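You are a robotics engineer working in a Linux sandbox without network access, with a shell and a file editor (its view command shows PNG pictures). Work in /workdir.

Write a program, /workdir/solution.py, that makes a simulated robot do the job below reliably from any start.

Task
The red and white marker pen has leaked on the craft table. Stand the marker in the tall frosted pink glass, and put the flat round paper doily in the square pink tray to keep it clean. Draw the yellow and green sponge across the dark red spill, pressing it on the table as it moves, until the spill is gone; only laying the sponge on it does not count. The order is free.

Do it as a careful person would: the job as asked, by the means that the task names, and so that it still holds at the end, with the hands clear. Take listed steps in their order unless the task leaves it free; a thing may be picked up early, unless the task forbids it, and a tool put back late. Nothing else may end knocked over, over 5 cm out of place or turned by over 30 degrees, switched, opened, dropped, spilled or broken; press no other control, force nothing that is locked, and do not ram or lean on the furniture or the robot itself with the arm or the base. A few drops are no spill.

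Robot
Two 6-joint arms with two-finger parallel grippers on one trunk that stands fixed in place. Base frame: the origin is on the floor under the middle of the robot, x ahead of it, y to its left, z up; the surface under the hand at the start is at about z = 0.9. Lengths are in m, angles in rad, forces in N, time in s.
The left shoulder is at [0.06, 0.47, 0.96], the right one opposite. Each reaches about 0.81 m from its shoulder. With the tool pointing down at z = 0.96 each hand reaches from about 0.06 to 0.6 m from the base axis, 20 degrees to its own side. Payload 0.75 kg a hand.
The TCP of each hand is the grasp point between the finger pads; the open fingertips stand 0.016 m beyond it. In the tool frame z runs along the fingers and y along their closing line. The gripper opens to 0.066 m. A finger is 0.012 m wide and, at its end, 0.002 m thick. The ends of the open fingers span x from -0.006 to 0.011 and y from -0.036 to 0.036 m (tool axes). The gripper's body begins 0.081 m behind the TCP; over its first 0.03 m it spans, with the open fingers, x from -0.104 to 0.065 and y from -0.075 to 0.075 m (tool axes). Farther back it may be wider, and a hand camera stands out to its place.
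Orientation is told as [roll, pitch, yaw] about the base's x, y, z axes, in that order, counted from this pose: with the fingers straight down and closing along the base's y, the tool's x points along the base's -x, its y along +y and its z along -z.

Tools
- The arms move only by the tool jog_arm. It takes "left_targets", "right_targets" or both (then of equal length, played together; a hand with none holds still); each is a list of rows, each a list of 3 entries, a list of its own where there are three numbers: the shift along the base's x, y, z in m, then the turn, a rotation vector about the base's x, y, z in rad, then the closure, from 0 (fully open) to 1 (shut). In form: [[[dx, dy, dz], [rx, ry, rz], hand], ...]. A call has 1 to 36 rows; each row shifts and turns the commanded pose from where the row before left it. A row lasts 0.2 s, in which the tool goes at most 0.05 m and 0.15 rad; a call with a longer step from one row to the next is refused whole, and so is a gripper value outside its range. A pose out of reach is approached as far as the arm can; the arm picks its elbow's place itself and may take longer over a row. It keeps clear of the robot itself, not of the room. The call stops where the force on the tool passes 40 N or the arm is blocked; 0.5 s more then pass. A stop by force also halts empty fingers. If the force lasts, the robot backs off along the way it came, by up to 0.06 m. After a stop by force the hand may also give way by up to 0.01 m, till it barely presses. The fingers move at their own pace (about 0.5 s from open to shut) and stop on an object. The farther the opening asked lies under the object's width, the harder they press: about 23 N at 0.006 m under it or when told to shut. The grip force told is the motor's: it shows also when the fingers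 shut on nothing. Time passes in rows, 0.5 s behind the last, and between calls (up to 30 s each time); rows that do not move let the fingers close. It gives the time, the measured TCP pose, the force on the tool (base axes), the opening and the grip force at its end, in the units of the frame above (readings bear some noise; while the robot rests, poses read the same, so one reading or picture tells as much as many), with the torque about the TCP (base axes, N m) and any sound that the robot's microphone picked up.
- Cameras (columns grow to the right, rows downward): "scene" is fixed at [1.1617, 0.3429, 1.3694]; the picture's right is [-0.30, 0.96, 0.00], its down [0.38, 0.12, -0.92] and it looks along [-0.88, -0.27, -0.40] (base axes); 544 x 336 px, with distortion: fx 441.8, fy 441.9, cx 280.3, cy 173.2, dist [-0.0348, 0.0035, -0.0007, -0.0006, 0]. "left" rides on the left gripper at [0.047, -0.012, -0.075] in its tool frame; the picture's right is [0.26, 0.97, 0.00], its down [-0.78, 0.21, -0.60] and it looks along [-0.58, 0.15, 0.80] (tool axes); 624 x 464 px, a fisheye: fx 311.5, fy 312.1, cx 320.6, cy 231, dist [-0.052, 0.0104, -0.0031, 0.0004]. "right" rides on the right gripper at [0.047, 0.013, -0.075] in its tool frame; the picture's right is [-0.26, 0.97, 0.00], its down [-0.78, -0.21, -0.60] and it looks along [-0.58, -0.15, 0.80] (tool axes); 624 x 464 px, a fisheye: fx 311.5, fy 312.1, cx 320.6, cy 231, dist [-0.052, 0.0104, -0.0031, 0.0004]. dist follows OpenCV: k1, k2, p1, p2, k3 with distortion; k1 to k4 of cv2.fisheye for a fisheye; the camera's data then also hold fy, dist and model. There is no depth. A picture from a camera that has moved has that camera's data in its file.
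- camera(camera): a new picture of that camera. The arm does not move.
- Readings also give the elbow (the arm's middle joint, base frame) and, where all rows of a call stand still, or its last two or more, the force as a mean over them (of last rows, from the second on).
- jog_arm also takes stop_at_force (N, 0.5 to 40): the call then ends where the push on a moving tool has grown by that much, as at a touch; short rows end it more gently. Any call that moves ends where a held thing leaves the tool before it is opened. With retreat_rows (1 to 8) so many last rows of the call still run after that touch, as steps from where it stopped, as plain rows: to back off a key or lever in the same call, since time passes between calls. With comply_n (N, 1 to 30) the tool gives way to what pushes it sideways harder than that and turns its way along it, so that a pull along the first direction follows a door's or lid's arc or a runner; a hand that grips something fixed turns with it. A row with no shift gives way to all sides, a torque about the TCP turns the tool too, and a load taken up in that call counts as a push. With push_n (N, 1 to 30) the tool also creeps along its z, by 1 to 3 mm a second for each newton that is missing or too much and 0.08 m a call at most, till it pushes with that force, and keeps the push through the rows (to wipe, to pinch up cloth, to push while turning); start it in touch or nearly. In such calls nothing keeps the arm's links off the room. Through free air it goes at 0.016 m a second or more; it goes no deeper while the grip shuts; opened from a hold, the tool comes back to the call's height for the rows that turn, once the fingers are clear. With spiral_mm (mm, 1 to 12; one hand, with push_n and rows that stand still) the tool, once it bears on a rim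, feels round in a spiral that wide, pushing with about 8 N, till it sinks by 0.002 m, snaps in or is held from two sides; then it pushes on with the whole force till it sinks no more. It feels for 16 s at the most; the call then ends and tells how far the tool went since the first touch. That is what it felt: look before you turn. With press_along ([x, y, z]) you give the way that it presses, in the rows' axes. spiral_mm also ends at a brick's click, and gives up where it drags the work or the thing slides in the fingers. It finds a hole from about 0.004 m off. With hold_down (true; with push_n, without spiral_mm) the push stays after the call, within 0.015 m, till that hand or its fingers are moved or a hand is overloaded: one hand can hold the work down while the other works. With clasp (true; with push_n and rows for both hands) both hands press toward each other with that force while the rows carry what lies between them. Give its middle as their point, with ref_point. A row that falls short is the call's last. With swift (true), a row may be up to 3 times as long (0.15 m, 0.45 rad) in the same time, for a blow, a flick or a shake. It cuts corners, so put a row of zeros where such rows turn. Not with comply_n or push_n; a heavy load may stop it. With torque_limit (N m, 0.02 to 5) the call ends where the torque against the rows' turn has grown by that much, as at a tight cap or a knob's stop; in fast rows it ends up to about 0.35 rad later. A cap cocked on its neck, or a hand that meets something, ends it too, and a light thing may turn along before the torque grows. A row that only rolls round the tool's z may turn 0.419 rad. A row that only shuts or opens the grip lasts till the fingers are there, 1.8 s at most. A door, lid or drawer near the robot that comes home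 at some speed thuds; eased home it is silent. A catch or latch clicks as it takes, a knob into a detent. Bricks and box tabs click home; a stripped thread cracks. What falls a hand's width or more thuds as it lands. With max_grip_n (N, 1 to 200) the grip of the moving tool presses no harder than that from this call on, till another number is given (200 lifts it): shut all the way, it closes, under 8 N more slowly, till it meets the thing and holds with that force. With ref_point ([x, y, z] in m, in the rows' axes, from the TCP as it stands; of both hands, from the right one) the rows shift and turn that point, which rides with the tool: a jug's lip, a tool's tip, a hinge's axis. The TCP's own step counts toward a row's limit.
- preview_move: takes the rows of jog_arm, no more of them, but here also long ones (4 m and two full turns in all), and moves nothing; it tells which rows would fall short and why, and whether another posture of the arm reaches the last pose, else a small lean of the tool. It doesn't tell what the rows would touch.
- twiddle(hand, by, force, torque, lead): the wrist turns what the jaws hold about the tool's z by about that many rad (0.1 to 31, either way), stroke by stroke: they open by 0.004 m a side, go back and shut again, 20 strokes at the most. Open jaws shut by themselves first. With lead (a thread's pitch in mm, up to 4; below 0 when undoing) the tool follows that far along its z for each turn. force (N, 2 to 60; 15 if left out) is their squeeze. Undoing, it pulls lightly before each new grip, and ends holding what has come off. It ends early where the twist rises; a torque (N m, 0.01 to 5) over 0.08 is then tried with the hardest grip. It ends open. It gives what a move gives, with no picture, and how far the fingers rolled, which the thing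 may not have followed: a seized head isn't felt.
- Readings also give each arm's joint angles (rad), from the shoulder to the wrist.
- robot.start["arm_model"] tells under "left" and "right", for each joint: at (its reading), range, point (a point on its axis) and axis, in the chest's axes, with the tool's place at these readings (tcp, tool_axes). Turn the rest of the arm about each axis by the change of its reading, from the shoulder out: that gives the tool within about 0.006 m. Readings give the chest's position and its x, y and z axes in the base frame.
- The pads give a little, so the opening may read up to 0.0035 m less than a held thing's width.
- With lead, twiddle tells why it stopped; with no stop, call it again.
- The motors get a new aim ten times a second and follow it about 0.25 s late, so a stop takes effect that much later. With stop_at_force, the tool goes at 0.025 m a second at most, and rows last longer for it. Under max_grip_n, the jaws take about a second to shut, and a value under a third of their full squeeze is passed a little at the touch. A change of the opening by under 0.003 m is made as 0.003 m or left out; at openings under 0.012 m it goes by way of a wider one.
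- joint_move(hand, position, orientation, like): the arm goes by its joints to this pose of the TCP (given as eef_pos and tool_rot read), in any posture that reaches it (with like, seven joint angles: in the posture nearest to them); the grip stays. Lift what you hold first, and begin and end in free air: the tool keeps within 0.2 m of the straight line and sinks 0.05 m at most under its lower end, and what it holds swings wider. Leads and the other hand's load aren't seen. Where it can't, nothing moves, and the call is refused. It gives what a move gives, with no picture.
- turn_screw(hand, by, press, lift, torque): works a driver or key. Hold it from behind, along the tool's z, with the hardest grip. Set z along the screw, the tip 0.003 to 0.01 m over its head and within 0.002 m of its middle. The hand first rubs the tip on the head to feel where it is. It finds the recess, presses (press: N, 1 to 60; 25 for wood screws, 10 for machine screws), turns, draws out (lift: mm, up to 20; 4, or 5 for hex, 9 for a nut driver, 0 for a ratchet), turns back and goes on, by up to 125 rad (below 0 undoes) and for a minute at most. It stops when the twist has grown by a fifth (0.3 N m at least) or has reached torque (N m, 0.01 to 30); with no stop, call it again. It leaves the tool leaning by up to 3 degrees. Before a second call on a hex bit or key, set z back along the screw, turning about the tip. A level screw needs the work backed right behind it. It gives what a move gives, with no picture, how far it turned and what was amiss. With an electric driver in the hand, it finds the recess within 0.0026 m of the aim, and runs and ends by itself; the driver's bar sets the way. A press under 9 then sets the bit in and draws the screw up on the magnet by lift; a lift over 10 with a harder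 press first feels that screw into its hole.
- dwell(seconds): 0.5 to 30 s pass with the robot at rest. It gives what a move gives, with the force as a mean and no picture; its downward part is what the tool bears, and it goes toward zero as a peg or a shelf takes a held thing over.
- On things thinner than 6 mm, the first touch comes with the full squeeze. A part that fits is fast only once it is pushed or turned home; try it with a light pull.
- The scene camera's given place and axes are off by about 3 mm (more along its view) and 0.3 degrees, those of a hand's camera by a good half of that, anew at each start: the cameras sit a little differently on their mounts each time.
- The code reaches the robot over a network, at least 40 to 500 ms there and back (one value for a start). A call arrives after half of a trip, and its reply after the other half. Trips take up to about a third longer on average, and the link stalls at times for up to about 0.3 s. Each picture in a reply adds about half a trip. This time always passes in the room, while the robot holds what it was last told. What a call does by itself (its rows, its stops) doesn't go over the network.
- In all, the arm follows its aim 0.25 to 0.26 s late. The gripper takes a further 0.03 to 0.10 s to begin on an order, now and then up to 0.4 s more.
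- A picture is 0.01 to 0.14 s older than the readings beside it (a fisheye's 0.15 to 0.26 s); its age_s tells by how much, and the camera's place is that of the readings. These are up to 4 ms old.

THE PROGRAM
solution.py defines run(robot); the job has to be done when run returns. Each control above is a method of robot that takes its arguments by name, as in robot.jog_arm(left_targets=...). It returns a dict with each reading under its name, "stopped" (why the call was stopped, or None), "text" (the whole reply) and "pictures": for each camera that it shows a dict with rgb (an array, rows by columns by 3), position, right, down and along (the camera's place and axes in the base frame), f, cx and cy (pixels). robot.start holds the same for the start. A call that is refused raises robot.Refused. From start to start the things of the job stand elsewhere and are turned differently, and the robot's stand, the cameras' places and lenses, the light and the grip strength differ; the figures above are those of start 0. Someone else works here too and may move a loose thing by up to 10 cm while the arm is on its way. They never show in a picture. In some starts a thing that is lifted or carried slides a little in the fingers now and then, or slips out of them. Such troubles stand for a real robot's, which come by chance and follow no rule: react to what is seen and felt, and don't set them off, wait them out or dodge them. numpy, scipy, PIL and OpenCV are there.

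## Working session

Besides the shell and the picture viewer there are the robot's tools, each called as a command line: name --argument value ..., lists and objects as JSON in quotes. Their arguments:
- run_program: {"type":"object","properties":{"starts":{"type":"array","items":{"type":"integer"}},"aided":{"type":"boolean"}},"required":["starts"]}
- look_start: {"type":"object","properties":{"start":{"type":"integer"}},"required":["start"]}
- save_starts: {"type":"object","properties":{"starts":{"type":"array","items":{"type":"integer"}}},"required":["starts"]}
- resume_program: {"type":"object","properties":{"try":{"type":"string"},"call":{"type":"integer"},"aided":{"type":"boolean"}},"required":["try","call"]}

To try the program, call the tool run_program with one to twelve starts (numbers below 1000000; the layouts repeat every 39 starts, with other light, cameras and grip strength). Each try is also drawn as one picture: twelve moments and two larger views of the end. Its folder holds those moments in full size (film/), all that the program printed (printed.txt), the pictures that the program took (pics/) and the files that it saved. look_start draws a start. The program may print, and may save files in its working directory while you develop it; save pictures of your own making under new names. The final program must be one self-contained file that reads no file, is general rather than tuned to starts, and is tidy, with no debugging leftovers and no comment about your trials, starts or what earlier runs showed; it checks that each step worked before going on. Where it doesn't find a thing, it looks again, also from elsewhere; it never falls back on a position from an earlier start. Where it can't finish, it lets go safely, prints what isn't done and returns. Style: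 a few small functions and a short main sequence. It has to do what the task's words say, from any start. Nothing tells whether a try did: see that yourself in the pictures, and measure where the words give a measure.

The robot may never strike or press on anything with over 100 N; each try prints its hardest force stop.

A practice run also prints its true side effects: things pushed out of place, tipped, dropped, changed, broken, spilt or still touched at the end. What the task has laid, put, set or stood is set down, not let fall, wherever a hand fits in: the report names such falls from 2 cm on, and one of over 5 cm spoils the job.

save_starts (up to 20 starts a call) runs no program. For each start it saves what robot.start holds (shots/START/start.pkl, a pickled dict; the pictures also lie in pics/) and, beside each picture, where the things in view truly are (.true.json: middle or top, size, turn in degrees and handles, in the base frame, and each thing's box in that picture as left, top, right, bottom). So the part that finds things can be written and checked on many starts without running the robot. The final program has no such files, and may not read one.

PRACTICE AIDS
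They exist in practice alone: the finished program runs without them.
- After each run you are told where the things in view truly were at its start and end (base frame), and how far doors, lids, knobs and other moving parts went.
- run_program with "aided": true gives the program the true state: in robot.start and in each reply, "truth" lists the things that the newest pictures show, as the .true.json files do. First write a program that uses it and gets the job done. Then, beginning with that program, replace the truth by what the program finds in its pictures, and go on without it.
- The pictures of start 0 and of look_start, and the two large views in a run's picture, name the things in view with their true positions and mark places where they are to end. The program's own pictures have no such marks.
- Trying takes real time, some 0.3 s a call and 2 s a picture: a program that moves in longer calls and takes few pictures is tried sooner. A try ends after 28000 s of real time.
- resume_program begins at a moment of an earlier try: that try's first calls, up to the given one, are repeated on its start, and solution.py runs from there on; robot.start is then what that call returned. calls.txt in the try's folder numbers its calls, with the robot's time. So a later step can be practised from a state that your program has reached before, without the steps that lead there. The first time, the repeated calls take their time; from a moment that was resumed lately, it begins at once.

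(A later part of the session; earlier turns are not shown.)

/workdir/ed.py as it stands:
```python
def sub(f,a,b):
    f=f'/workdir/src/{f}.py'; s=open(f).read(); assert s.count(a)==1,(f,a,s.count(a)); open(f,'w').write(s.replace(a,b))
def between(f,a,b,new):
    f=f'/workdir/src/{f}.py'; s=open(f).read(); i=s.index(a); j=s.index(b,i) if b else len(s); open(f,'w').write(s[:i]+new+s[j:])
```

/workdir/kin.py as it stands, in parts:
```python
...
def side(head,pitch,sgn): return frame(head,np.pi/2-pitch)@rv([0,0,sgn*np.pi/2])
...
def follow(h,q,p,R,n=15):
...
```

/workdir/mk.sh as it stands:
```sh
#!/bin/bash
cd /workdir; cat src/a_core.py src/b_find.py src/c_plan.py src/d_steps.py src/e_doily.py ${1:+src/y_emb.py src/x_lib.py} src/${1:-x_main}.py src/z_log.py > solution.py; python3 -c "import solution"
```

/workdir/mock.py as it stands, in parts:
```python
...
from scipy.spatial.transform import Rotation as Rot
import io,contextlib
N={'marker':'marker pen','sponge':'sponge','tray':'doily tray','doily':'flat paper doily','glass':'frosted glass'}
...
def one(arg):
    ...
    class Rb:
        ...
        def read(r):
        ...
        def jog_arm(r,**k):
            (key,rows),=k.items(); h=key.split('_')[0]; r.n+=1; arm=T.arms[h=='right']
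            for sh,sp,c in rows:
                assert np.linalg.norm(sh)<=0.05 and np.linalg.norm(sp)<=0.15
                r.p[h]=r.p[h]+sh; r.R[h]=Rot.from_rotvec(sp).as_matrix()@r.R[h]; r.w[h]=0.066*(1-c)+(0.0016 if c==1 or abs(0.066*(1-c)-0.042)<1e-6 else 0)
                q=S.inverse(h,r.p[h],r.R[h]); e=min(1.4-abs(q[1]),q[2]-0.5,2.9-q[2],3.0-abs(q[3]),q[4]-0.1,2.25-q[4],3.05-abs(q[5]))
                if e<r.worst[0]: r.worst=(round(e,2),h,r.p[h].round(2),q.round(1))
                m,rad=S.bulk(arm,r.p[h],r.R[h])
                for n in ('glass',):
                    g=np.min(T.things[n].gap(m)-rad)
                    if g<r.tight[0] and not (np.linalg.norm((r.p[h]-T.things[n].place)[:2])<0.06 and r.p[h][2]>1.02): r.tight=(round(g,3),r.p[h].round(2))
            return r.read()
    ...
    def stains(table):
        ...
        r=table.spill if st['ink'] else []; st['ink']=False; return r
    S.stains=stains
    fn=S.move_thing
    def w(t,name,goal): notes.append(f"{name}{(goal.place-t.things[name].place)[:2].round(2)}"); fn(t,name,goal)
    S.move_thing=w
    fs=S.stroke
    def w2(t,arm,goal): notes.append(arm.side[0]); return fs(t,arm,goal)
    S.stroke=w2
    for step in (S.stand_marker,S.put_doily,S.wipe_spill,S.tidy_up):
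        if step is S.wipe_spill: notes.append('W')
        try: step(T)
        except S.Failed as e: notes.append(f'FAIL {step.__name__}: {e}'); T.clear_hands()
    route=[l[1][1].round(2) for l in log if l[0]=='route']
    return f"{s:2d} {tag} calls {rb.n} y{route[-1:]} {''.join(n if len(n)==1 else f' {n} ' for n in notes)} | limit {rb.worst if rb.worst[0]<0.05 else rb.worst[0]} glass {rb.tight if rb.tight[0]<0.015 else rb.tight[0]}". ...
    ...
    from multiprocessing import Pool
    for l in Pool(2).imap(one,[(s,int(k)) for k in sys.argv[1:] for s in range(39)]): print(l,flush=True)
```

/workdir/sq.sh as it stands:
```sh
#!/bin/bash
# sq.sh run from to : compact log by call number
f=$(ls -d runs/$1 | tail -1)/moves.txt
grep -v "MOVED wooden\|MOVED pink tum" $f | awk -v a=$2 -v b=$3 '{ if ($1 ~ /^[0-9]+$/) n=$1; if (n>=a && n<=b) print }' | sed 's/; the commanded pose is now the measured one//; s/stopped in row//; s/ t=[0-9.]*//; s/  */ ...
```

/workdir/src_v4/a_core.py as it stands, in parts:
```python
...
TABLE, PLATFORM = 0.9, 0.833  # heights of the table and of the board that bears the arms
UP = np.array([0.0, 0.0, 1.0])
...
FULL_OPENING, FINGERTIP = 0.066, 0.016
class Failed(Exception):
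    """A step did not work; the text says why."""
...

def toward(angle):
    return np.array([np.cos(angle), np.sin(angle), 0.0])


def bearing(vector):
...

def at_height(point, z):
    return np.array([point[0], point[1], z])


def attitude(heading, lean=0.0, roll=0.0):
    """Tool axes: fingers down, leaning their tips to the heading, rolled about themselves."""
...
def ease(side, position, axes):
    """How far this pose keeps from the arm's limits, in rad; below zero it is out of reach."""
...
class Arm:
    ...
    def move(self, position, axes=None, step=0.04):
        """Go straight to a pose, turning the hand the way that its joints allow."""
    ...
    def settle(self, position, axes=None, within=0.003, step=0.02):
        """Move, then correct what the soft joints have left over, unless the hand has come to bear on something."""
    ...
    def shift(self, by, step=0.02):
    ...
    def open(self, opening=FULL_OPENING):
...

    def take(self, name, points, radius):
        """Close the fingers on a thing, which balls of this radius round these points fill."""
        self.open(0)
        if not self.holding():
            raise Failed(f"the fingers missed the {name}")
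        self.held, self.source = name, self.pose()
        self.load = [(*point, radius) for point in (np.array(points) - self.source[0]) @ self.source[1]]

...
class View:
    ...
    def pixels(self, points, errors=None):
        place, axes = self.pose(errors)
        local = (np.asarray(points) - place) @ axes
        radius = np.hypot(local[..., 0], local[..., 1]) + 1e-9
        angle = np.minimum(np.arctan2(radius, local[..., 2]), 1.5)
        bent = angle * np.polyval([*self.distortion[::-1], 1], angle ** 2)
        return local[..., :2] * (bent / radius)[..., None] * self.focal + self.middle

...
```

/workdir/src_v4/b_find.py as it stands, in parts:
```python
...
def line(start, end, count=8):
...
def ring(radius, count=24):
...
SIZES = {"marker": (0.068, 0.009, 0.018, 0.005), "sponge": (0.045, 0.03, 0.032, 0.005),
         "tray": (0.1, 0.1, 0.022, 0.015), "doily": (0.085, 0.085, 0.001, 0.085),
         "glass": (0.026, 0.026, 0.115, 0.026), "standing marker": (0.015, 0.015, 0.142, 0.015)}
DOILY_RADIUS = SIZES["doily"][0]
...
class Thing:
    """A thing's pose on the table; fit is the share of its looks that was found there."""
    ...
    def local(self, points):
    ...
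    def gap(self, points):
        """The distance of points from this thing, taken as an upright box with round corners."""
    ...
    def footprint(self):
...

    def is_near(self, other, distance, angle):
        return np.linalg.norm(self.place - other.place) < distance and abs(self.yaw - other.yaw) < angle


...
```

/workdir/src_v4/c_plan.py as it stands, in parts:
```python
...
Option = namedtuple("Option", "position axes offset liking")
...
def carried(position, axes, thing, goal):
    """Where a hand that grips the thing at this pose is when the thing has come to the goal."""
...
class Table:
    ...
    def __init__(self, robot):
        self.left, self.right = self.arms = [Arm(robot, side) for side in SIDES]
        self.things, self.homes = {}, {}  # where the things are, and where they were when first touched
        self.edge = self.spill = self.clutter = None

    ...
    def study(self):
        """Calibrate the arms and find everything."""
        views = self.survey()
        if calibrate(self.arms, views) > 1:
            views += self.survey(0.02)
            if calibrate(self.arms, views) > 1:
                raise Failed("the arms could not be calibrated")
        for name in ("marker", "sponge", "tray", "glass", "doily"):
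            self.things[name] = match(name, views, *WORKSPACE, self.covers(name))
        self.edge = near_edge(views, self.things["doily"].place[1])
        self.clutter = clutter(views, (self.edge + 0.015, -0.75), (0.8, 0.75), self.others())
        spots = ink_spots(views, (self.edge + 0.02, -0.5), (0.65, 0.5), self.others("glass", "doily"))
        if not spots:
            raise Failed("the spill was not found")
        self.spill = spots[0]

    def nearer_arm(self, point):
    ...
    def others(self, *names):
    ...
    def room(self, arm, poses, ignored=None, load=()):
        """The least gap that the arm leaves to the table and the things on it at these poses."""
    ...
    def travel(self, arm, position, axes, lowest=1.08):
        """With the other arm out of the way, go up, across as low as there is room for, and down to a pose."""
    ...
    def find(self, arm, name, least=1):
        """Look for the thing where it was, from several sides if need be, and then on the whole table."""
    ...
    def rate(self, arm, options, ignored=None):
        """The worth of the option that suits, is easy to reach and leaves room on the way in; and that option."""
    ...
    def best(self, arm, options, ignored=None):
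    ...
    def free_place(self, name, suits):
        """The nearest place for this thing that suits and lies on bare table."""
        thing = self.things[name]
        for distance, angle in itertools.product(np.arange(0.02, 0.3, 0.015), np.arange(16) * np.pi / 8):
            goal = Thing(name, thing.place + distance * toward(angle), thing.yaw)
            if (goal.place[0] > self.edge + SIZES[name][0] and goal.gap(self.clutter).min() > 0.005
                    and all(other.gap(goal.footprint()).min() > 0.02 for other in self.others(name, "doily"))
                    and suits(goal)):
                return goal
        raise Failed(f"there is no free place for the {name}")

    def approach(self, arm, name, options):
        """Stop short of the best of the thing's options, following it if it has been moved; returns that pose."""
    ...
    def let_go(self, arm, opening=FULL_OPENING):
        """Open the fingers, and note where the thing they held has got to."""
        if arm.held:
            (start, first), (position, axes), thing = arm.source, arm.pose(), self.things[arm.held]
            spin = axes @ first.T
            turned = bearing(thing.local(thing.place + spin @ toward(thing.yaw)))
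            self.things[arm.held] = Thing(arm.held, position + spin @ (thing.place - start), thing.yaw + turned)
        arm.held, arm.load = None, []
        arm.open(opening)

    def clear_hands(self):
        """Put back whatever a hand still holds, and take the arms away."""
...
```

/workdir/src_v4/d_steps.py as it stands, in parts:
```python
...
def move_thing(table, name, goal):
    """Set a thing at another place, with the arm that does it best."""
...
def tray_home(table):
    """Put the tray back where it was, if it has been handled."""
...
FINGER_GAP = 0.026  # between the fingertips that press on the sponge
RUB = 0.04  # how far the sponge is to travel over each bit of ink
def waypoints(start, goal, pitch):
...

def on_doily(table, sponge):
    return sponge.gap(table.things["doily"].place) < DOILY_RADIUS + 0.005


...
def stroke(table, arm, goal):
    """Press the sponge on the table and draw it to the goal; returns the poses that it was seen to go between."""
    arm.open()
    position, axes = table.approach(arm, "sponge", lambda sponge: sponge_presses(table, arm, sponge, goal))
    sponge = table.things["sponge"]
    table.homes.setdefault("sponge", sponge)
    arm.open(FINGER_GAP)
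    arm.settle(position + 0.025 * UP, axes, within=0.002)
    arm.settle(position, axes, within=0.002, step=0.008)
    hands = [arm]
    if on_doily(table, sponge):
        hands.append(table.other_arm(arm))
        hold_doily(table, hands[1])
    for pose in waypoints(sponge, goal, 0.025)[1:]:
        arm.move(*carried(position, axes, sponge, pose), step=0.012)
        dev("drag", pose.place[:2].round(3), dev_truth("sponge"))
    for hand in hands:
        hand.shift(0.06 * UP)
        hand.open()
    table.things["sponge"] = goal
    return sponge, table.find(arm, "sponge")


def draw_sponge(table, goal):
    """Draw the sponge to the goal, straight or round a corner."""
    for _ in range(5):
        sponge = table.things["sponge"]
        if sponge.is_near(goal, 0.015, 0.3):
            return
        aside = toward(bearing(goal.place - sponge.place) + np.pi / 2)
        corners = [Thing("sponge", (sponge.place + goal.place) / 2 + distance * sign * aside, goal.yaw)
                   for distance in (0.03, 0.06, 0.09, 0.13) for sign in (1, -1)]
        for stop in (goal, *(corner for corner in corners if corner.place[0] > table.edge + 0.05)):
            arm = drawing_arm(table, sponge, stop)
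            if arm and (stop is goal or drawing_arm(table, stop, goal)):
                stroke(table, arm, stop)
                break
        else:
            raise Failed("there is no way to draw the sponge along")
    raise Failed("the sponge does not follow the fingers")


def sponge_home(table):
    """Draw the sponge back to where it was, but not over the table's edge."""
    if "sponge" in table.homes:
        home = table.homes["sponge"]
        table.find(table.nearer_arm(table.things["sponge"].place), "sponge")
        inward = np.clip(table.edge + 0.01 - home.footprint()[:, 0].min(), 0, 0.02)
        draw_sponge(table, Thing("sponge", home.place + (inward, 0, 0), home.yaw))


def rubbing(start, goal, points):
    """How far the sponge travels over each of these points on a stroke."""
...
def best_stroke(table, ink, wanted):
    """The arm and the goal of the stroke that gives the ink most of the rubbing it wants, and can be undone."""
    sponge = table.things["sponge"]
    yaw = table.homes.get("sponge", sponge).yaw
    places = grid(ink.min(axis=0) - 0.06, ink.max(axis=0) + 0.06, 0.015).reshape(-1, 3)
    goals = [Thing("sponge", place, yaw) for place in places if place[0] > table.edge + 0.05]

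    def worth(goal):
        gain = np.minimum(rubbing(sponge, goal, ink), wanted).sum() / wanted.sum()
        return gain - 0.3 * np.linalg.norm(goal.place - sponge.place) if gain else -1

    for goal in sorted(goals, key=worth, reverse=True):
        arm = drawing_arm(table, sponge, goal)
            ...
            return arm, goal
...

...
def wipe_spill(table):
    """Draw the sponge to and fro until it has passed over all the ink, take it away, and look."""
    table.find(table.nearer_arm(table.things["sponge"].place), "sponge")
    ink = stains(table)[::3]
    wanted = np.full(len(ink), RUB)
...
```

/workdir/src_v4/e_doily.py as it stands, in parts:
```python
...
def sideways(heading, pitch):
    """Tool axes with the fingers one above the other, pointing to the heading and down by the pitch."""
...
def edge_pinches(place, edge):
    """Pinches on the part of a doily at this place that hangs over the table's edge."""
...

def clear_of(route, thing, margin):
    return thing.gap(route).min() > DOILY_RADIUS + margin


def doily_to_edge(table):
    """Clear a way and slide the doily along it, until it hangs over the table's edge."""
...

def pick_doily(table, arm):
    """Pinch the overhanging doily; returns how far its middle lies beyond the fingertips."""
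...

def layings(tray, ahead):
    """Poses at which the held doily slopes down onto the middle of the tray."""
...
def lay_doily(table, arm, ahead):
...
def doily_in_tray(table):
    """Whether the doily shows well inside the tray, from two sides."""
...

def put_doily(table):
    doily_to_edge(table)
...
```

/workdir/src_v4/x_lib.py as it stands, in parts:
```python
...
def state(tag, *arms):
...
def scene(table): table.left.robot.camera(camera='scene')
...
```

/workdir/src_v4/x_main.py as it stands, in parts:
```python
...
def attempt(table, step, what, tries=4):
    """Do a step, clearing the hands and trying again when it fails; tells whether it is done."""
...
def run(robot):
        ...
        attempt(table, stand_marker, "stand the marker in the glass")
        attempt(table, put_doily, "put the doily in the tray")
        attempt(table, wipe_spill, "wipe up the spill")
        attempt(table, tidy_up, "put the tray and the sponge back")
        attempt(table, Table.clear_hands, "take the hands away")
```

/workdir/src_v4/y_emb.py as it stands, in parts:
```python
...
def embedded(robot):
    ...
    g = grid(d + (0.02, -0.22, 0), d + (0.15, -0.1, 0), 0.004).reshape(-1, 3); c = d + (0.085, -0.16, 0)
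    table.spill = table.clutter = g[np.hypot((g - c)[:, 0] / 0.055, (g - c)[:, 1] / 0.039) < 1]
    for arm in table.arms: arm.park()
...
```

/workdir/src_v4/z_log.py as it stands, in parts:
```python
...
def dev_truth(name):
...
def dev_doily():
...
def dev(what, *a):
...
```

```bash
cd /workdir && python3 - <<'E'
from ed import *
between('d_steps','def on_doily(','def draw_sponge(','''def on_doily(table):
    return table.things["sponge"].gap(table.things["doily"].place) < DOILY_RADIUS + 0.005


def train(table, pose):
    """The sponge at this pose and, while it lies on the doily, the doily, which may cling to it and follow."""
    doily = Thing("doily", carried(table.things["doily"].place, np.eye(3), table.things["sponge"], pose)[0])
    return [pose, doily] if on_doily(table) else [pose]


def way_is_free(table, sponge, goal):
    """Whether the sponge can go straight to the goal, pushing nothing aside and taking the doily over no ink."""
    def gaps(things):
        points = np.concatenate([thing.footprint() for thing in things])
        return ([other.gap(points).min() - 0.012 for other in table.others(*(thing.name for thing in things))]
                + [doily.gap(table.ink).min(initial=1) - 0.003 for doily in things[1:]])

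    least = np.minimum(np.subtract(gaps(train(table, sponge)), 0.001), 0)
    return all(np.all(gaps(train(table, pose)) >= least) for pose in waypoints(sponge, goal, 0.03)[:0:-1])


def sponge_presses(table, arm, sponge, goal):
    """Poses from which two fingertips draw the sponge to the goal; pressed behind its middle, it does not roll."""
    spot = sponge.place - 0.025 * toward(bearing(goal.place - sponge.place) - (goal.yaw - sponge.yaw) / 2)
    for heading, lean in itertools.product(sponge.yaw + np.arange(24) * np.pi / 12, (0.15, 0.3, 0.45, 0.6, 0.75)):
        axes = attitude(heading, lean)
        tips = spot + np.outer((-1, 1), (FINGER_GAP / 2 + 0.002) * axes[:, 1])
        if sponge.gap(tips).max() < -0.003 and tips[:, 0].min() > table.edge + 0.008:
            position = spot + 0.0255 * UP - axes @ (0.009, 0, FINGERTIP)
            poses = [carried(position, axes, sponge, pose) for pose in waypoints(sponge, goal, 0.03)]
            slack = min(ease(arm.side, *pose) for pose in (poses[-1], poses[len(poses) // 2]))
            if slack > 0.05 and table.room(arm, poses, "sponge") > 0.008:
                yield Option(position, axes, 0.05 * UP, min(slack, 0.25) - 0.3 * lean)


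def drawing_arm(table, sponge, goal):
    """The arm that can best draw the sponge straight to the goal, if either can."""
    if not way_is_free(table, sponge, goal):
        return None
    worths = [table.rate(arm, sponge_presses(table, arm, sponge, goal), "sponge")[0] for arm in table.arms]
    return table.arms[np.argmax(worths)] if max(worths) > -np.inf else None


def stroke(table, arm, goal):
    """Press the sponge on the table and draw it to the goal; returns the poses that it was seen to go between."""
    arm.open()
    position, axes = table.approach(arm, "sponge", lambda sponge: sponge_presses(table, arm, sponge, goal))
    sponge = table.things["sponge"]
    table.homes.setdefault("sponge", sponge)
    if not way_is_free(table, sponge, goal):
        return sponge, sponge
    arm.open(FINGER_GAP)
    arm.settle(position + 0.025 * UP, axes, within=0.002)
    arm.settle(position, axes, within=0.002, step=0.008)
    for pose in waypoints(sponge, goal, 0.025)[1:]:
        arm.move(*carried(position, axes, sponge, pose), step=0.012)
        dev("drag", pose.place[:2].round(3), dev_truth("sponge"))
    arm.shift(0.06 * UP)
    arm.open()
    moved = {thing.name: thing for thing in train(table, goal)}
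    table.things.update(moved)
    for name in moved:
        table.find(arm, name)
    return sponge, table.things["sponge"]


''')
sub('d_steps','''    yaw = table.homes.get("sponge", sponge).yaw
''','''    home = table.homes.get("sponge", sponge)
    yaw = home.yaw + sum(angle(doily.place - home.place, doily.place - table.spill.mean(axis=0))
                         for doily in train(table, home)[1:])  # a doily that clings is kept behind the sponge
''')
between('d_steps','    ink = stains(table)[::3]','    sponge_home(table)\n    if len','''    table.ink = ink = stains(table)[::3]
    wanted = np.full(len(ink), RUB)
    for _ in range(8):
        if len(table.ink):
            wanted = np.maximum(wanted - rubbing(*stroke(table, *best_stroke(table, ink, wanted)), ink), 0)
            table.ink = ink[wanted > RUB / 2]
''')
sub('a_core','''def at_height(''','''def angle(start, end):
    """The turn about the vertical from one direction to another."""
    return (bearing(end) - bearing(start) + np.pi) % (2 * np.pi) - np.pi


def at_height(''')
sub('a_core','''def toward(angle):
    return np.array([np.cos(angle), np.sin(angle), 0.0])''','''def toward(heading):
    return np.array([np.cos(heading), np.sin(heading), 0.0])''')
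sub('a_core','''        angle = np.minimum(np.arctan2(radius, local[..., 2]), 1.5)
        bent = angle * np.polyval([*self.distortion[::-1], 1], angle ** 2)''','''        slant = np.minimum(np.arctan2(radius, local[..., 2]), 1.5)
        bent = slant * np.polyval([*self.distortion[::-1], 1], slant ** 2)''')
sub('a_core','''    def take(self, name, points, radius):
        """Close the fingers on a thing, which balls of this radius round these points fill."""
        self.open(0)''','''    def take(self, name, points, radius, opening=0.0):
        """Close the fingers on a thing, which balls of this radius round these points fill."""
        self.open(opening)''')
sub('b_find','''    def is_near(self, other, distance, angle):
        return np.linalg.norm(self.place - other.place) < distance and abs(self.yaw - other.yaw) < angle''','''    def is_near(self, other, distance, yaw):
        return np.linalg.norm(self.place - other.place) < distance and abs(self.yaw - other.yaw) < yaw''')
sub('c_plan','''        for distance, angle in itertools.product(np.arange(0.02, 0.3, 0.015), np.arange(16) * np.pi / 8):
            goal = Thing(name, thing.place + distance * toward(angle), thing.yaw)''','''        for distance, heading in itertools.product(np.arange(0.02, 0.3, 0.015), np.arange(16) * np.pi / 8):
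            goal = Thing(name, thing.place + distance * toward(heading), thing.yaw)''')
sub('c_plan','''            turned = bearing(thing.local(thing.place + spin @ toward(thing.yaw)))''','''            turned = angle(toward(thing.yaw), spin @ toward(thing.yaw))''')
sub('c_plan','self.edge = self.spill = self.clutter = None','self.edge = self.clutter = None\n        self.spill = self.ink = None  # the points that were stained at first, and those still to be wiped')
sub('c_plan','self.spill = spots[0]','self.spill = self.ink = spots[0]')
sub('e_doily','''def doily_to_edge(''','''def free_doily(table):
    """If the sponge lies on the doily, draw it off; a doily that clings to it comes along."""
    if on_doily(table):
        spot = table.find(table.left, "doily").place[None]
        if not clear_of(spot, table.find(table.left, "tray"), 0.004):
            move_thing(table, "tray", table.free_place("tray", lambda goal: clear_of(spot, goal, 0.03)))
        sponge = table.things["sponge"]
        off = table.free_place("sponge", lambda goal: clear_of(spot, goal, 0.025) and drawing_arm(table, sponge, goal))
        _, sponge = stroke(table, drawing_arm(table, sponge, off), off)
        if not clear_of(spot, sponge, 0.008):
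            raise Failed("the sponge does not follow the fingers")
        if on_doily(table):
            print("The doily clings to the sponge; the two are moved together, and the sponge is left on the tray's rim")
            table.homes["sponge"] = sponge


def doily_to_edge(''')
between('e_doily','def pick_doily(','def layings(','''def pinch(table, arm, options, opening):
    """Bring the open fingers over and under what hangs over the edge; returns how far the doily's middle lies ahead."""
    arm.open(opening)
    position, axes, offset, _ = table.best(arm, options, "sponge" if on_doily(table) else None)
    table.travel(arm, position + offset + 0.05 * UP, axes)
    arm.settle(position + offset, axes, within=0.004)
    arm.settle(position, axes, step=0.012)
    return np.linalg.norm((table.things["doily"].place - position - FINGERTIP * axes[:, 2])[:2])


def disc(middle, *directions):
    """Points that fill a doily which lies along these two directions."""
    return middle + np.concatenate([ring(radius, int(500 * radius)) for radius in (0.08, 0.055, 0.03)]) @ directions


def pick_doily(table, arm):
    ahead = pinch(table, arm, edge_pinches(table.find(arm, "doily").place, table.edge), 0.045)
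    position, axes = arm.pose()
    arm.take("doily", disc(position + (FINGERTIP + ahead) * axes[:, 2], axes[:, 0], axes[:, 2]), 0.007)
    arm.shift(0.07 * UP + 0.016 * toward(bearing(axes[:, 2])))
    return ahead


''')
between('e_doily','def put_doily(',None,'''def sponge_pinches(table, sponge):
    """The pinch on a sponge that hangs over the table's edge, pointing at the doily that clings to it."""
    heading = bearing(train(table, sponge)[1].place - sponge.place)
    axes, offset = sideways(heading, 0.25), -0.07 * toward(heading)
    tips = sponge.place - toward(heading) * (sponge.place[0] - table.edge + 0.007 + 0.01 * abs(heading)) / np.cos(heading)
    position = tips + 0.016 * UP - FINGERTIP * axes[:, 2]
    if (abs(heading) < 0.6 and sponge.gap(tips - 0.009 * toward(heading)) < 0
            and min(ease("left", position + step, axes) for step in (offset, 0.2 * UP)) > 0.1):
        yield Option(position, axes, offset, 0)


def pair_to_edge(table):
    """Draw the sponge, and the doily with it, until the sponge hangs over the table's edge."""
    home = table.homes.get("tray", table.things["tray"])
    for _ in range(4):
        sponge, doily = (table.find(table.left, name) for name in ("sponge", "doily"))
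        if any(sponge_pinches(table, sponge)) and clear_of(doily.place[None], home, 0.004):
            return
        goals = [Thing("sponge", (table.edge + 0.008, y), sponge.yaw + angle(doily.place - sponge.place, toward(heading)))
                 for y in np.arange(-0.2, 0.2, 0.01) for heading in line(-0.4, 0.4, 9)]
        goals.sort(key=lambda goal: np.linalg.norm(goal.place - sponge.place) + 0.05 * abs(goal.yaw - sponge.yaw))
        for goal in goals:
            if (any(sponge_pinches(table, goal)) and clear_of(train(table, goal)[1].place[None], home, 0.015)
                    and (arm := drawing_arm(table, sponge, goal))):
                stroke(table, arm, goal)
                break
    raise Failed("the sponge could not be drawn to the table's edge")


def swing(heading, slope):
    """How far the sponge is from its place of rest while the doily slopes down from it to where it is to lie."""
    return 2 * DOILY_RADIUS * (np.sin(slope) * UP + (1 - np.cos(slope)) * toward(heading))


def pair_layings(tray, ahead):
    """Poses at which the held sponge rests on a corner of the tray, and the doily inside it."""
    for corner, pitch in itertools.product(range(4), (0.45, 0.6, 0.75)):
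        heading = tray.yaw + (corner + 0.5) * np.pi / 2
        axes = sideways(heading, pitch)
        position = tray.place - (ahead - 0.008) * toward(heading) + (0.03 + 0.035 * pitch) * UP - FINGERTIP * axes[:, 2]
        yield Option(position, axes, swing(heading, 1.1) + 0.06 * UP, -0.5 * pitch)


def carry_pair(table, arm):
    """Lift the sponge with the doily hanging from it, and let the doily down into the tray, far rim first."""
    ahead = pinch(table, arm, sponge_pinches(table, table.things["sponge"]), FULL_OPENING)
    position, axes = arm.pose()
    heading = bearing(axes[:, 2])
    hanging = toward(heading) * np.cos(1.1) - UP * np.sin(1.1)
    catch = at_height(table.things["doily"].place - DOILY_RADIUS * toward(heading), TABLE)
    arm.take("sponge", disc(catch + DOILY_RADIUS * hanging, hanging, axes[:, 0]), 0.007, opening=0.012)
    arm.shift(0.2 * UP)
    position, axes = table.approach(arm, "tray", lambda tray: pair_layings(tray, ahead))
    heading = bearing(axes[:, 2])
    for slope in line(1.1, 0, 7):
        arm.settle(position + swing(heading, slope), axes, within=0.006, step=0.012)
        dev("lower", round(slope, 2), dev_truth("sponge"), dev_doily())
    table.let_go(arm, 0.045)
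    del table.homes["sponge"]
    arm.shift(-0.055 * toward(heading), step=0.008)
    arm.shift(0.1 * UP)
    arm.open()


def put_doily(table):
    if on_doily(table):
        pair_to_edge(table)
        tray_home(table)
        carry_pair(table, table.left)
    else:
        doily_to_edge(table)
        tray_home(table)
        lay_doily(table, table.left, pick_doily(table, table.left))
    if not doily_in_tray(table):
        raise Failed("the doily does not lie in the tray")
''')
sub('x_main','''        attempt(table, put_doily, "put the doily in the tray")
        attempt(table, wipe_spill, "wipe up the spill")
''','''        attempt(table, free_doily, "take the sponge off the doily")
        steps = [(put_doily, "put the doily in the tray"), (wipe_spill, "wipe up the spill")]
        for step, what in reversed(steps) if on_doily(table) else steps:
            attempt(table, step, what)
''')
s=open('mock.py').read()
s=s.replace("    tag='';","    T.ink=T.spill; caught=s in (3,8,34,35,37,38); tag='';")
s=s.replace("abs(0.066*(1-c)-0.042)<1e-6","abs(0.066*(1-c)-0.012)<1e-6")
s=s.replace("    def w2(t,arm,goal): notes.append(arm.side[0]); return fs(t,arm,goal)","""    def w2(t,arm,goal):
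        notes.append(arm.side[0]); old=t.things['doily']; r=fs(t,arm,goal)
        if not caught: t.things['doily']=old
        return r""")
s=s.replace("""    for step in (S.stand_marker,S.put_doily,S.wipe_spill,S.tidy_up):
        if step is S.wipe_spill: notes.append('W')""","""    S.print=lambda *a:None
    for step in (S.stand_marker,S.free_doily,*[S.put_doily,S.wipe_spill][::-1 if caught else 1],S.tidy_up):
        if step is S.wipe_spill: notes.append('W')
        if step is S.put_doily: notes.append('D')""")
s=s.replace("for s in range(39)])","for s in ([int(x) for x in os.environ['L'].split(',')] if 'L' in os.environ else range(39))])").replace("import io,contextlib","import io,contextlib,os")
open('mock.py','w').write(s)
E
sed -i 's/table.spill = table.clutter =/table.spill = table.ink = table.clutter =/' src/y_emb.py emb.py; time L=3,8,34,35,37,38,5,12 python3 mock.py 0
```

```text
 3  calls 214 y[]  tray[0.12 0.05] rWrrrrrDr tray[-0.12 -0.05]  | limit 0.2 glass 0.091
 8  calls 169 y[] rWrrrrDr | limit 0.13 glass 0.061
34  calls 183 y[] rWrrrrrDr | limit 0.05 glass 0.109
35  calls 201 y[]  tray[0.02 0.06] rWrrrrDr tray[-0.02 -0.06]  | limit 0.2 glass 0.036
37  calls 149 y[] rWrrrDr | limit 0.19 glass 0.063
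38  calls 80 y[] r FAIL free_doily: no lookout W FAIL wipe_spill: there is no way to draw the sponge to the spill D FAIL put_doily: the sponge could not be drawn to the table's edge  FAIL tidy_up: there is no way to draw the sponge along  | limit 0.2 glass 0.075
 5  calls 213 y[(-0.02)]  tray[0.  0.1] rDr tray[ 0.  -0.1] Wrrrr | limit 0.1 glass 0.075
12  calls 186 y[(0.05)] lDWlrrrr | limit 0.2 glass 0.073
real	1m6.867s
user	1m32.129s
sys	0m0.129s
```

```bash
cd /workdir && python3 - <<'E'
from ed import *
sub('d_steps','''    for name in moved:
        table.find(arm, name)
    return sponge, table.things["sponge"]''','''    table.find(arm, "sponge")
    if "doily" in moved:
        table.find(table.nearer_arm(moved["doily"].place), "doily")
    return sponge, table.things["sponge"]''')
E
L=38 python3 mock.py 0
cat > src/x_e14.py <<'E'

def run(robot):
    table = embedded(robot); table.find(table.right, "sponge"); table.find(table.left, "doily")
    table.things["marker"] = Thing("standing marker", table.things["glass"].place)
    free_doily(table); state('freed')
    wipe_spill(table); state('wiped'); scene(table)
    try: put_doily(table)
    except Failed as e: print(e)
    state('laid'); print(dev_doily()); scene(table)
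    table.clear_hands()
E
./mk.sh x_e14
```

```text
38  calls 77 y[] rW FAIL wipe_spill: there is no way to draw the sponge to the spill D FAIL put_doily: the sponge could not be drawn to the table's edge  | limit 0.2 glass 0.075
```

run_program --starts '[34,38]' --aided true

```text
start 34: the program ran to its end; ended at 329 s after 283 calls; force stops 0; side effects: none; picture: runs/036_start34/film.png
truly, at the start (base frame, m): marker pen middle [0.394, -0.342, 0.909], turned 31.0 degrees; pink tumbler top [0.485, -0.51, 0.909], turned -46.0 degrees; flat paper doily middle [0.43, 0.0, 0.9], its own corners [[0.479, 0.069, 0.9], [0.361, 0.049, 0.9], [0.381, -0.07, 0.902], [0.5, -0.049, 0.9]], 100% lying open; doily tray middle [0.54, 0.19, 0.911], turned -92.0 degrees; sponge middle [0.34, -0.059, 0.916]; frosted glass middle [0.485, -0.51, 0.958], turned -46.0 degrees; hanging ribbon middle [0.632, -0.507, 0.921], its own corners [[0.53, -0.442, 0.9], [0.554, -0.412, 0.9], [0.582, -0.547, 0.9], [0.545, -0.538, 0.9]], 54% lying open
truly, at the end (base frame, m): marker pen middle [0.394, -0.342, 0.909], turned 31.0 degrees; pink tumbler top [0.485, -0.51, 0.909], turned -46.0 degrees; flat paper doily middle [0.39, -0.114, 0.9], its own corners [[0.472, -0.092, 0.9], [0.367, -0.032, 0.9], [0.308, -0.136, 0.901], [0.412, -0.196, 0.9]], 100% lying open; doily tray middle [0.54, 0.19, 0.911], turned -92.0 degrees; sponge middle [0.283, -0.102, 0.916]; frosted glass middle [0.485, -0.51, 0.958], turned -46.0 degrees
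The doily clings to the sponge; the two are moved together, and the sponge is left on the tray's rim
freed sp [ 0.34  -0.114  0.916] 135 do [ 0.432 -0.059  0.9  ] 0.903 gap -0.011
wiped sp [ 0.335 -0.117  0.916] 140 do [ 0.422 -0.054  0.9  ] 0.903 gap -0.011
the sponge could not be drawn to the table's edge
laid sp [ 0.283 -0.102  0.916] 98 do [ 0.39  -0.114  0.9  ] 0.903 gap -0.011
[-0.15  -0.304  0.   ] top 0.903 open 1.0 z [0.9, 0.9, 0.901, 0.9]

start 38: the program crashed; ended at 79 s after 62 calls; force stops 0; side effects: none; picture: runs/036_start38/film.png
truly, at the start (base frame, m): marker pen middle [0.433, -0.238, 0.909], turned 143.0 degrees; pink tumbler top [0.546, -0.304, 0.909], turned -143.0 degrees; flat paper doily middle [0.43, 0.05, 0.9], its own corners [[0.479, 0.119, 0.9], [0.361, 0.099, 0.9], [0.381, -0.02, 0.901], [0.5, 0.001, 0.9]], 100% lying open; doily tray middle [0.492, 0.306, 0.911], turned -129.0 degrees; sponge middle [0.323, -0.006, 0.916]; frosted glass middle [0.546, -0.304, 0.958], turned -143.0 degrees
truly, at the end (base frame, m): marker pen middle [0.433, -0.238, 0.909], turned 143.0 degrees; pink tumbler top [0.546, -0.304, 0.909], turned -143.0 degrees; flat paper doily middle [0.688, 0.053, 0.9], its own corners [[0.734, 0.124, 0.9], [0.616, 0.098, 0.9], [0.642, -0.019, 0.901], [0.759, 0.007, 0.9]], 100% lying open; doily tray middle [0.492, 0.306, 0.911], turned -129.0 degrees; sponge middle [0.584, -0.008, 0.916]; frosted glass middle [0.546, -0.304, 0.958], turned -143.0 degrees; hanging ribbon middle [0.632, -0.457, 0.921], its own corners [[0.531, -0.392, 0.9], [0.554, -0.362, 0.9], [0.582, -0.497, 0.9], [0.546, -0.488, 0.9]], 54% lying open
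The doily clings to the sponge; the two are moved together, and the sponge is left on the tray's rim
freed sp [ 0.584 -0.008  0.916] 23 do [0.688 0.053 0.9  ] 0.903 gap -0.010
Traceback (most recent call last):
  File "solution.py", line 1297, in run
    def run(robot): _run(Spy(robot))
                    ~~~~^^^^^^^^^^^^
  File "solution.py", line 1249, in run
    wipe_spill(table); state('wiped'); scene(table)
    ~~~~~~~~~~^^^^^^^
  File "solution.py", line 975, in wipe_spill
    wanted = np.maximum(wanted - rubbing(*stroke(table, *best_stroke(table, ink, wanted)), ink), 0)
                                                         ~~~~~~~~~~~^^^^^^^^^^^^^^^^^^^^
  File "solution.py", line 956, in best_stroke
    raise Failed("there is no way to draw the sponge to the spill")
<run_path>.Failed: there is no way to draw the sponge to the spill
```

```bash
cd /workdir; ./sq.sh 036_start34 0 283 "# (fit (sponge|doily) . 0.13|stains|drag)" 120 | awk '/drag/{d=$0; next} {if(d){print d; d=""} print}' | sed 's/ 0.13 fit//; s/ 0.916\]/]/; s/ 0.9\]/]/' | head -60
```

```text
 # fit sponge 1 0.71 [0.343 -0.06 ] -43 true [0.34 -0.059] 
 # fit doily 1 0.82 [0.434 0. ] 0 true [0.43 0.0] 
 # fit doily 1 0.82 [0.434 0. ] 0 true [0.43 0.0] 
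 # drag [0.343 -0.11 ] true [0.34 -0.106] 
 # fit sponge 1 0.71 [0.343 -0.114] -44 true [0.34 -0.114] 
 # fit doily 1 0.76 [0.435 -0.058] 0 true [0.432 -0.059] 
 # fit sponge 1 0.71 [0.343 -0.114] -45 true [0.34 -0.114] 
 # stains [(1391 [0.516 -0.159])]
 # drag [0.506 -0.151] true [0.497 -0.15] 
 # fit sponge 1 0.74 [0.503 -0.151] 52 true [0.5 -0.151] 
 # fit doily 1 0.82 [0.438 -0.063] 0 true [0.436 -0.063] 
 # drag [0.581 -0.106] true [0.574 -0.108] 
 # fit sponge 1 0.73 [0.578 -0.107] 56 true [0.575 -0.107] 
 # fit doily 1 0.81 [0.505 -0.026] 0 true [0.504 -0.026] 
 # drag [0.506 -0.181] true [0.506 -0.178] 
 # fit sponge 1 0.75 [0.505 -0.182] 52 true [0.502 -0.182] 
 # fit doily 1 0.82 [0.439 -0.094] 0 true [0.437 -0.096] 
 # drag [0.581 -0.166] true [0.577 -0.167] 
 # fit sponge 1 0.74 [0.582 -0.166] 52 true [0.58 -0.167] 
 # fit doily 1 0.81 [0.515 -0.081] 0 true [0.514 -0.081] 
 # drag [0.476 -0.166] true [0.475 -0.161] 
 # fit sponge 1 0.75 [0.472 -0.162] 47 true [0.468 -0.162] 
 # fit doily 1 0.81 [0.414 -0.07 ] 0 true [0.412 -0.07] 
 # fit sponge 1 0.75 [0.472 -0.162] 47 true [0.468 -0.162] 
 # drag [0.343 -0.114] true [0.336 -0.118] 
 # fit sponge 1 0.74 [0.338 -0.116] -39 true [0.335 -0.117] 
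 # fit doily 1 0.80 [0.425 -0.053] 0 true [0.422 -0.054] 
 # stains []
 # fit sponge 1 0.74 [0.337 -0.116] -39 true [0.335 -0.117] 
 # fit doily 1 0.83 [0.426 -0.052] 0 true [0.422 -0.054] 
 # drag [0.291 -0.1 ] true [0.288 -0.102 0.915] 
 # fit sponge 1 0.73 [0.286 -0.102] -83 true [0.283 -0.102] 
 # fit doily 1 0.83 [0.394 -0.114] 0 true [0.39 -0.114] 
 # fit sponge 1 0.72 [0.286 -0.103] -82 true [0.283 -0.102] 
 # fit doily 1 0.76 [0.395 -0.114] 0 true [0.39 -0.114] 
 # fit sponge 1 0.71 [0.286 -0.103] -82 true [0.283 -0.102] 
 # fit doily 1 0.77 [0.395 -0.115] 0 true [0.39 -0.114] 
 # fit sponge 1 0.71 [0.286 -0.103] -82 true [0.283 -0.102] 
 # fit doily 1 0.76 [0.394 -0.114] 0 true [0.39 -0.114] 
```

View /workdir/runs/036_start34/film.png

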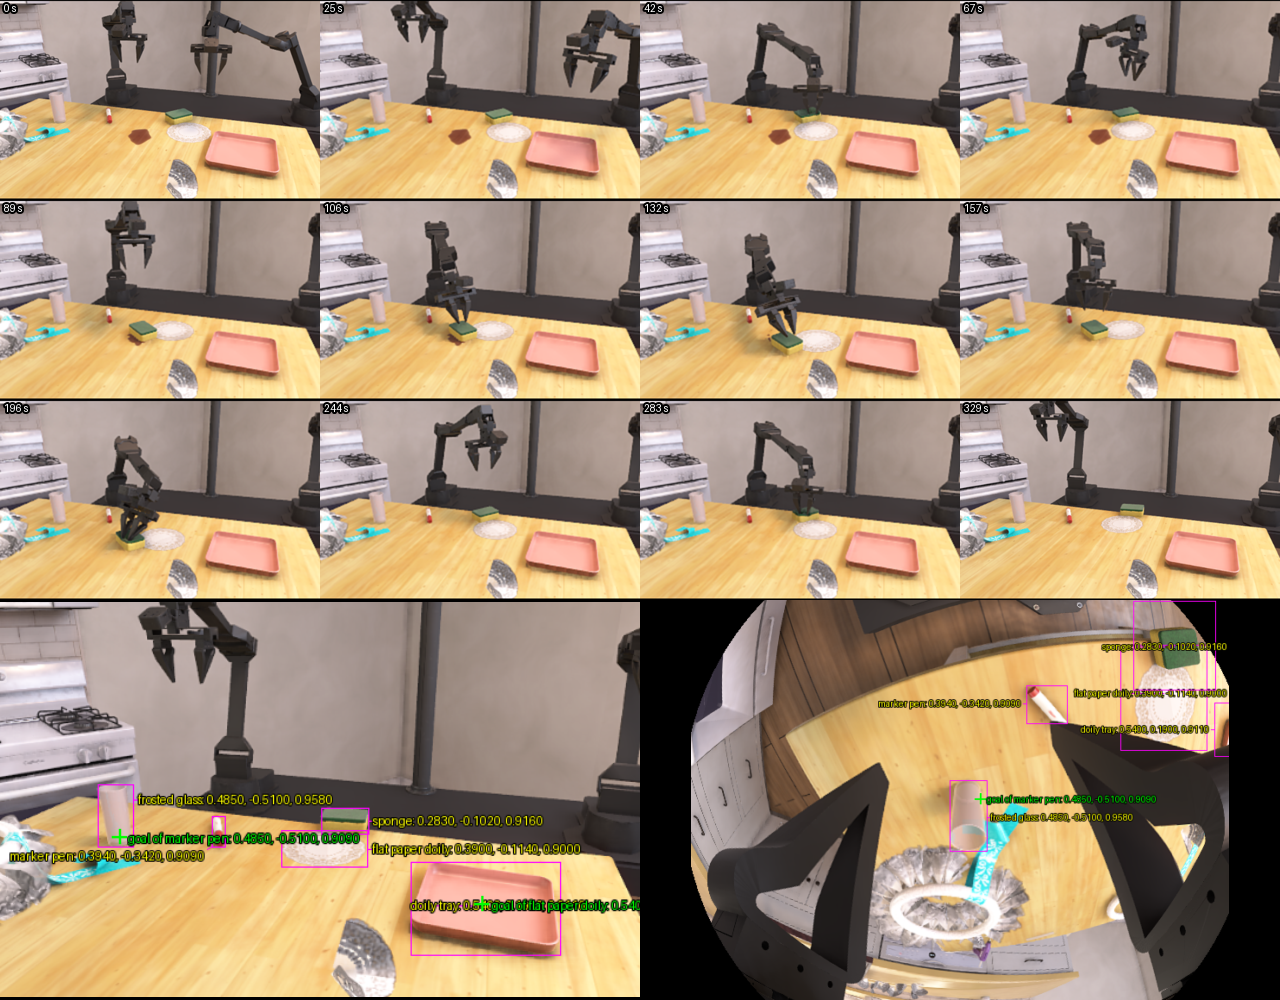

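```bash
cd /workdir && python3 - <<'E'
from ed import *
between('e_doily','def free_doily(','def doily_to_edge(','''def free_doily(table):
    """Draw the sponge off the doily, unless a tug shows that the doily clings to it."""
    while on_doily(table):
        spot = table.find(table.left, "doily").place
        if not clear_of(spot, table.find(table.left, "tray"), 0.004):
            move_thing(table, "tray", table.free_place("tray", lambda goal: clear_of(spot, goal, 0.03)))
        sponge = table.things["sponge"]
        off = table.free_place("sponge", lambda goal: goal.gap(spot) > sponge.gap(spot) + 0.02
                               and drawing_arm(table, sponge, goal))
        before, after = stroke(table, drawing_arm(table, sponge, off), off)
        if after.gap(spot) < before.gap(spot) + 0.012:
            raise Failed("the sponge does not follow the fingers")
        if on_doily(table) and after.gap(table.things["doily"].place) < before.gap(spot) + 0.006:
            print("The doily clings to the sponge: the two are moved together, and the sponge stays on the tray's rim")
            table.homes["sponge"] = after
            return


''')
sub('e_doily','''def clear_of(route, thing, margin):
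    return thing.gap(route).min() > DOILY_RADIUS + margin''','''def clear_of(places, thing, margin):
    """Whether a doily at these places keeps that far from the thing."""
    return np.min(thing.gap(places)) > DOILY_RADIUS + margin''')
sub('e_doily','def sponge_pinches(table, sponge):','def sponge_pinches(table, sponge, slack=0.0):')
sub('e_doily','(offset, 0.2 * UP)) > 0.1):','(0, offset, 0.2 * UP)) > slack):')
sub('e_doily','clear_of(doily.place[None], home, 0.004)','clear_of(doily.place, home, 0.004)')
sub('e_doily','any(sponge_pinches(table, goal)) and clear_of(train(table, goal)[1].place[None], home, 0.015)','any(sponge_pinches(table, goal, 0.25)) and clear_of(train(table, goal)[1].place, home, 0.015)')
sub('e_doily','(table.edge + 0.008, y)','(table.edge + 0.011, y)')
sub('c_plan','''(goal.place[0] > self.edge + SIZES[name][0] and goal.gap(self.clutter).min() > 0.005''','''(goal.place[0] > min(self.edge + SIZES[name][0], thing.place[0] - 0.001)
                    and goal.gap(self.clutter).min() > 0.005''')
s=open('mock.py').read()
s=s.replace("""        notes.append(arm.side[0]); old=t.things['doily']; r=fs(t,arm,goal)""","""        notes.append(arm.side[0]+(f'{goal.place[:2].round(2)}' if 'L' in os.environ else '')); old=t.things['doily']; r=fs(t,arm,goal)""")
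open('mock.py','w').write(s)
E
L=3,8,34,35,37,38,5,12 python3 mock.py 0
```

```text
 3  calls 211 y[]  tray[0.12 0.05]  r[ 0.3  -0.09] W r[ 0.47 -0.12]  r[ 0.4  -0.17]  r[ 0.5  -0.15]  r[ 0.41 -0.23]  r[ 0.3  -0.09] D r[ 0.24 -0.09]  tray[-0.12 -0.05]  | limit 0.2 glass 0.091
 8  calls 197 y[]  r[ 0.33 -0.06] W r[ 0.52 -0.09]  r[ 0.45 -0.18]  r[ 0.6  -0.09]  r[ 0.46 -0.13]  r[ 0.34 -0.06] D r[ 0.29 -0.06]  | limit 0.15 glass 0.061
34  calls 190 y[]  r[ 0.33 -0.09] W r[ 0.51 -0.14]  r[ 0.58 -0.12]  r[ 0.42 -0.2 ]  r[ 0.6  -0.17]  r[ 0.34 -0.09] D r[ 0.29 -0.09]  | limit 0.05 glass 0.109
35  calls 219 y[]  tray[0.02 0.06]  r[ 0.28 -0.06] W r[ 0.47 -0.1 ]  r[ 0.38 -0.21]  r[ 0.52 -0.07]  r[ 0.28 -0.06] D r[ 0.24 -0.06]  tray[-0.02 -0.06]  | limit 0.2 glass 0.036
37  calls 162 y[]  r[ 0.28 -0.07] W r[ 0.5  -0.09]  r[ 0.38 -0.19]  r[ 0.28 -0.07] D r[ 0.24 -0.06]  | limit 0.19 glass 0.063
38  calls 190 y[]  l[ 0.32 -0.06] W r[ 0.51 -0.1 ]  r[ 0.6  -0.07]  r[ 0.46 -0.13]  r[ 0.55 -0.13]  r[ 0.34 -0.06] D r[ 0.29 -0.04]  | limit 0.1 glass 0.063
 5  calls 213 y[(-0.02)]  tray[0.  0.1]  r[ 0.28 -0.08] D r[ 0.28 -0.18]  tray[ 0.  -0.1] W r[ 0.52 -0.1 ]  r[ 0.41 -0.09]  r[ 0.52 -0.15]  r[ 0.29 -0.05]  | limit 0.1 glass 0.075
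12  calls 145 y[(0.09)]  l[ 0.32 -0.07] DW r[ 0.61 -0.13]  r[ 0.48 -0.1 ]  r[ 0.32 -0.02]  | limit 0.2 glass 0.076
```

```bash
cd /workdir && ./mk.sh x_e14
```

```text
(no output)
```

run_program --starts '[34,38]' --aided true

```text
start 34: the program ran to its end; ended at 345 s after 264 calls; force stops 0; side effects: doily tray was pushed out of place; picture: runs/037_start34/film.png
truly, at the start (base frame, m): marker pen middle [0.394, -0.342, 0.909], turned 31.0 degrees; pink tumbler top [0.485, -0.51, 0.909], turned -46.0 degrees; flat paper doily middle [0.43, 0.0, 0.9], its own corners [[0.479, 0.069, 0.9], [0.361, 0.049, 0.9], [0.381, -0.07, 0.902], [0.5, -0.049, 0.9]], 100% lying open; doily tray middle [0.54, 0.19, 0.911], turned -92.0 degrees; sponge middle [0.34, -0.059, 0.916]; frosted glass middle [0.485, -0.51, 0.958], turned -46.0 degrees; hanging ribbon middle [0.632, -0.507, 0.921], its own corners [[0.53, -0.442, 0.9], [0.554, -0.412, 0.9], [0.582, -0.547, 0.9], [0.545, -0.538, 0.9]], 54% lying open
truly, at the end (base frame, m): marker pen middle [0.394, -0.342, 0.909], turned 31.0 degrees; pink tumbler top [0.485, -0.51, 0.909], turned -46.0 degrees; flat paper doily middle [0.505, 0.227, 0.908], its own corners [[0.583, 0.193, 0.904], [0.54, 0.305, 0.909], [0.43, 0.261, 0.923], [0.47, 0.15, 0.904]], 100% lying open; doily tray middle [0.503, 0.23, 0.911], turned -91.0 degrees; sponge middle [0.432, 0.303, 0.938]; frosted glass middle [0.485, -0.51, 0.958], turned -46.0 degrees
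The doily clings to the sponge: the two are moved together, and the sponge stays on the tray's rim
freed sp [ 0.321 -0.095  0.916] 137 do [ 0.411 -0.037  0.9  ] 0.903 gap -0.011
wiped sp [ 0.343 -0.095  0.916] 135 do [ 0.437 -0.042  0.9  ] 0.903 gap -0.011
laid sp [0.432 0.303 0.938] 60 do [0.505 0.227 0.908] 0.925 gap -0.014
[ 0.002 -0.003  0.008] top 0.925 open 1.0 z [0.904, 0.909, 0.923, 0.904]

start 38: the program ran to its end; ended at 289 s after 237 calls; force stops 0; side effects: none; picture: runs/037_start38/film.png
truly, at the start (base frame, m): marker pen middle [0.433, -0.238, 0.909], turned 143.0 degrees; pink tumbler top [0.546, -0.304, 0.909], turned -143.0 degrees; flat paper doily middle [0.43, 0.05, 0.9], its own corners [[0.479, 0.119, 0.9], [0.361, 0.099, 0.9], [0.381, -0.02, 0.901], [0.5, 0.001, 0.9]], 100% lying open; doily tray middle [0.492, 0.306, 0.911], turned -129.0 degrees; sponge middle [0.323, -0.006, 0.916]; frosted glass middle [0.546, -0.304, 0.958], turned -143.0 degrees
truly, at the end (base frame, m): marker pen middle [0.433, -0.238, 0.909], turned 143.0 degrees; pink tumbler top [0.546, -0.304, 0.909], turned -143.0 degrees; flat paper doily middle [0.399, -0.027, 0.9], its own corners [[0.465, 0.027, 0.9], [0.345, 0.039, 0.9], [0.334, -0.081, 0.902], [0.454, -0.092, 0.9]], 100% lying open; doily tray middle [0.492, 0.306, 0.911], turned -129.0 degrees; sponge middle [0.282, -0.052, 0.916]; frosted glass middle [0.546, -0.304, 0.958], turned -143.0 degrees
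The doily clings to the sponge: the two are moved together, and the sponge stays on the tray's rim
freed sp [ 0.321 -0.058  0.916] 20 do [ 0.427 -0.001  0.9  ] 0.903 gap -0.011
wiped sp [ 0.336 -0.053  0.916] 24 do [0.439 0.009 0.9  ] 0.903 gap -0.011
the sponge could not be drawn to the table's edge
laid sp [ 0.282 -0.052  0.916] 4 do [ 0.399 -0.027  0.9  ] 0.903 gap -0.011
[-0.093 -0.333  0.   ] top 0.903 open 1.0 z [0.9, 0.9, 0.902, 0.9]
```

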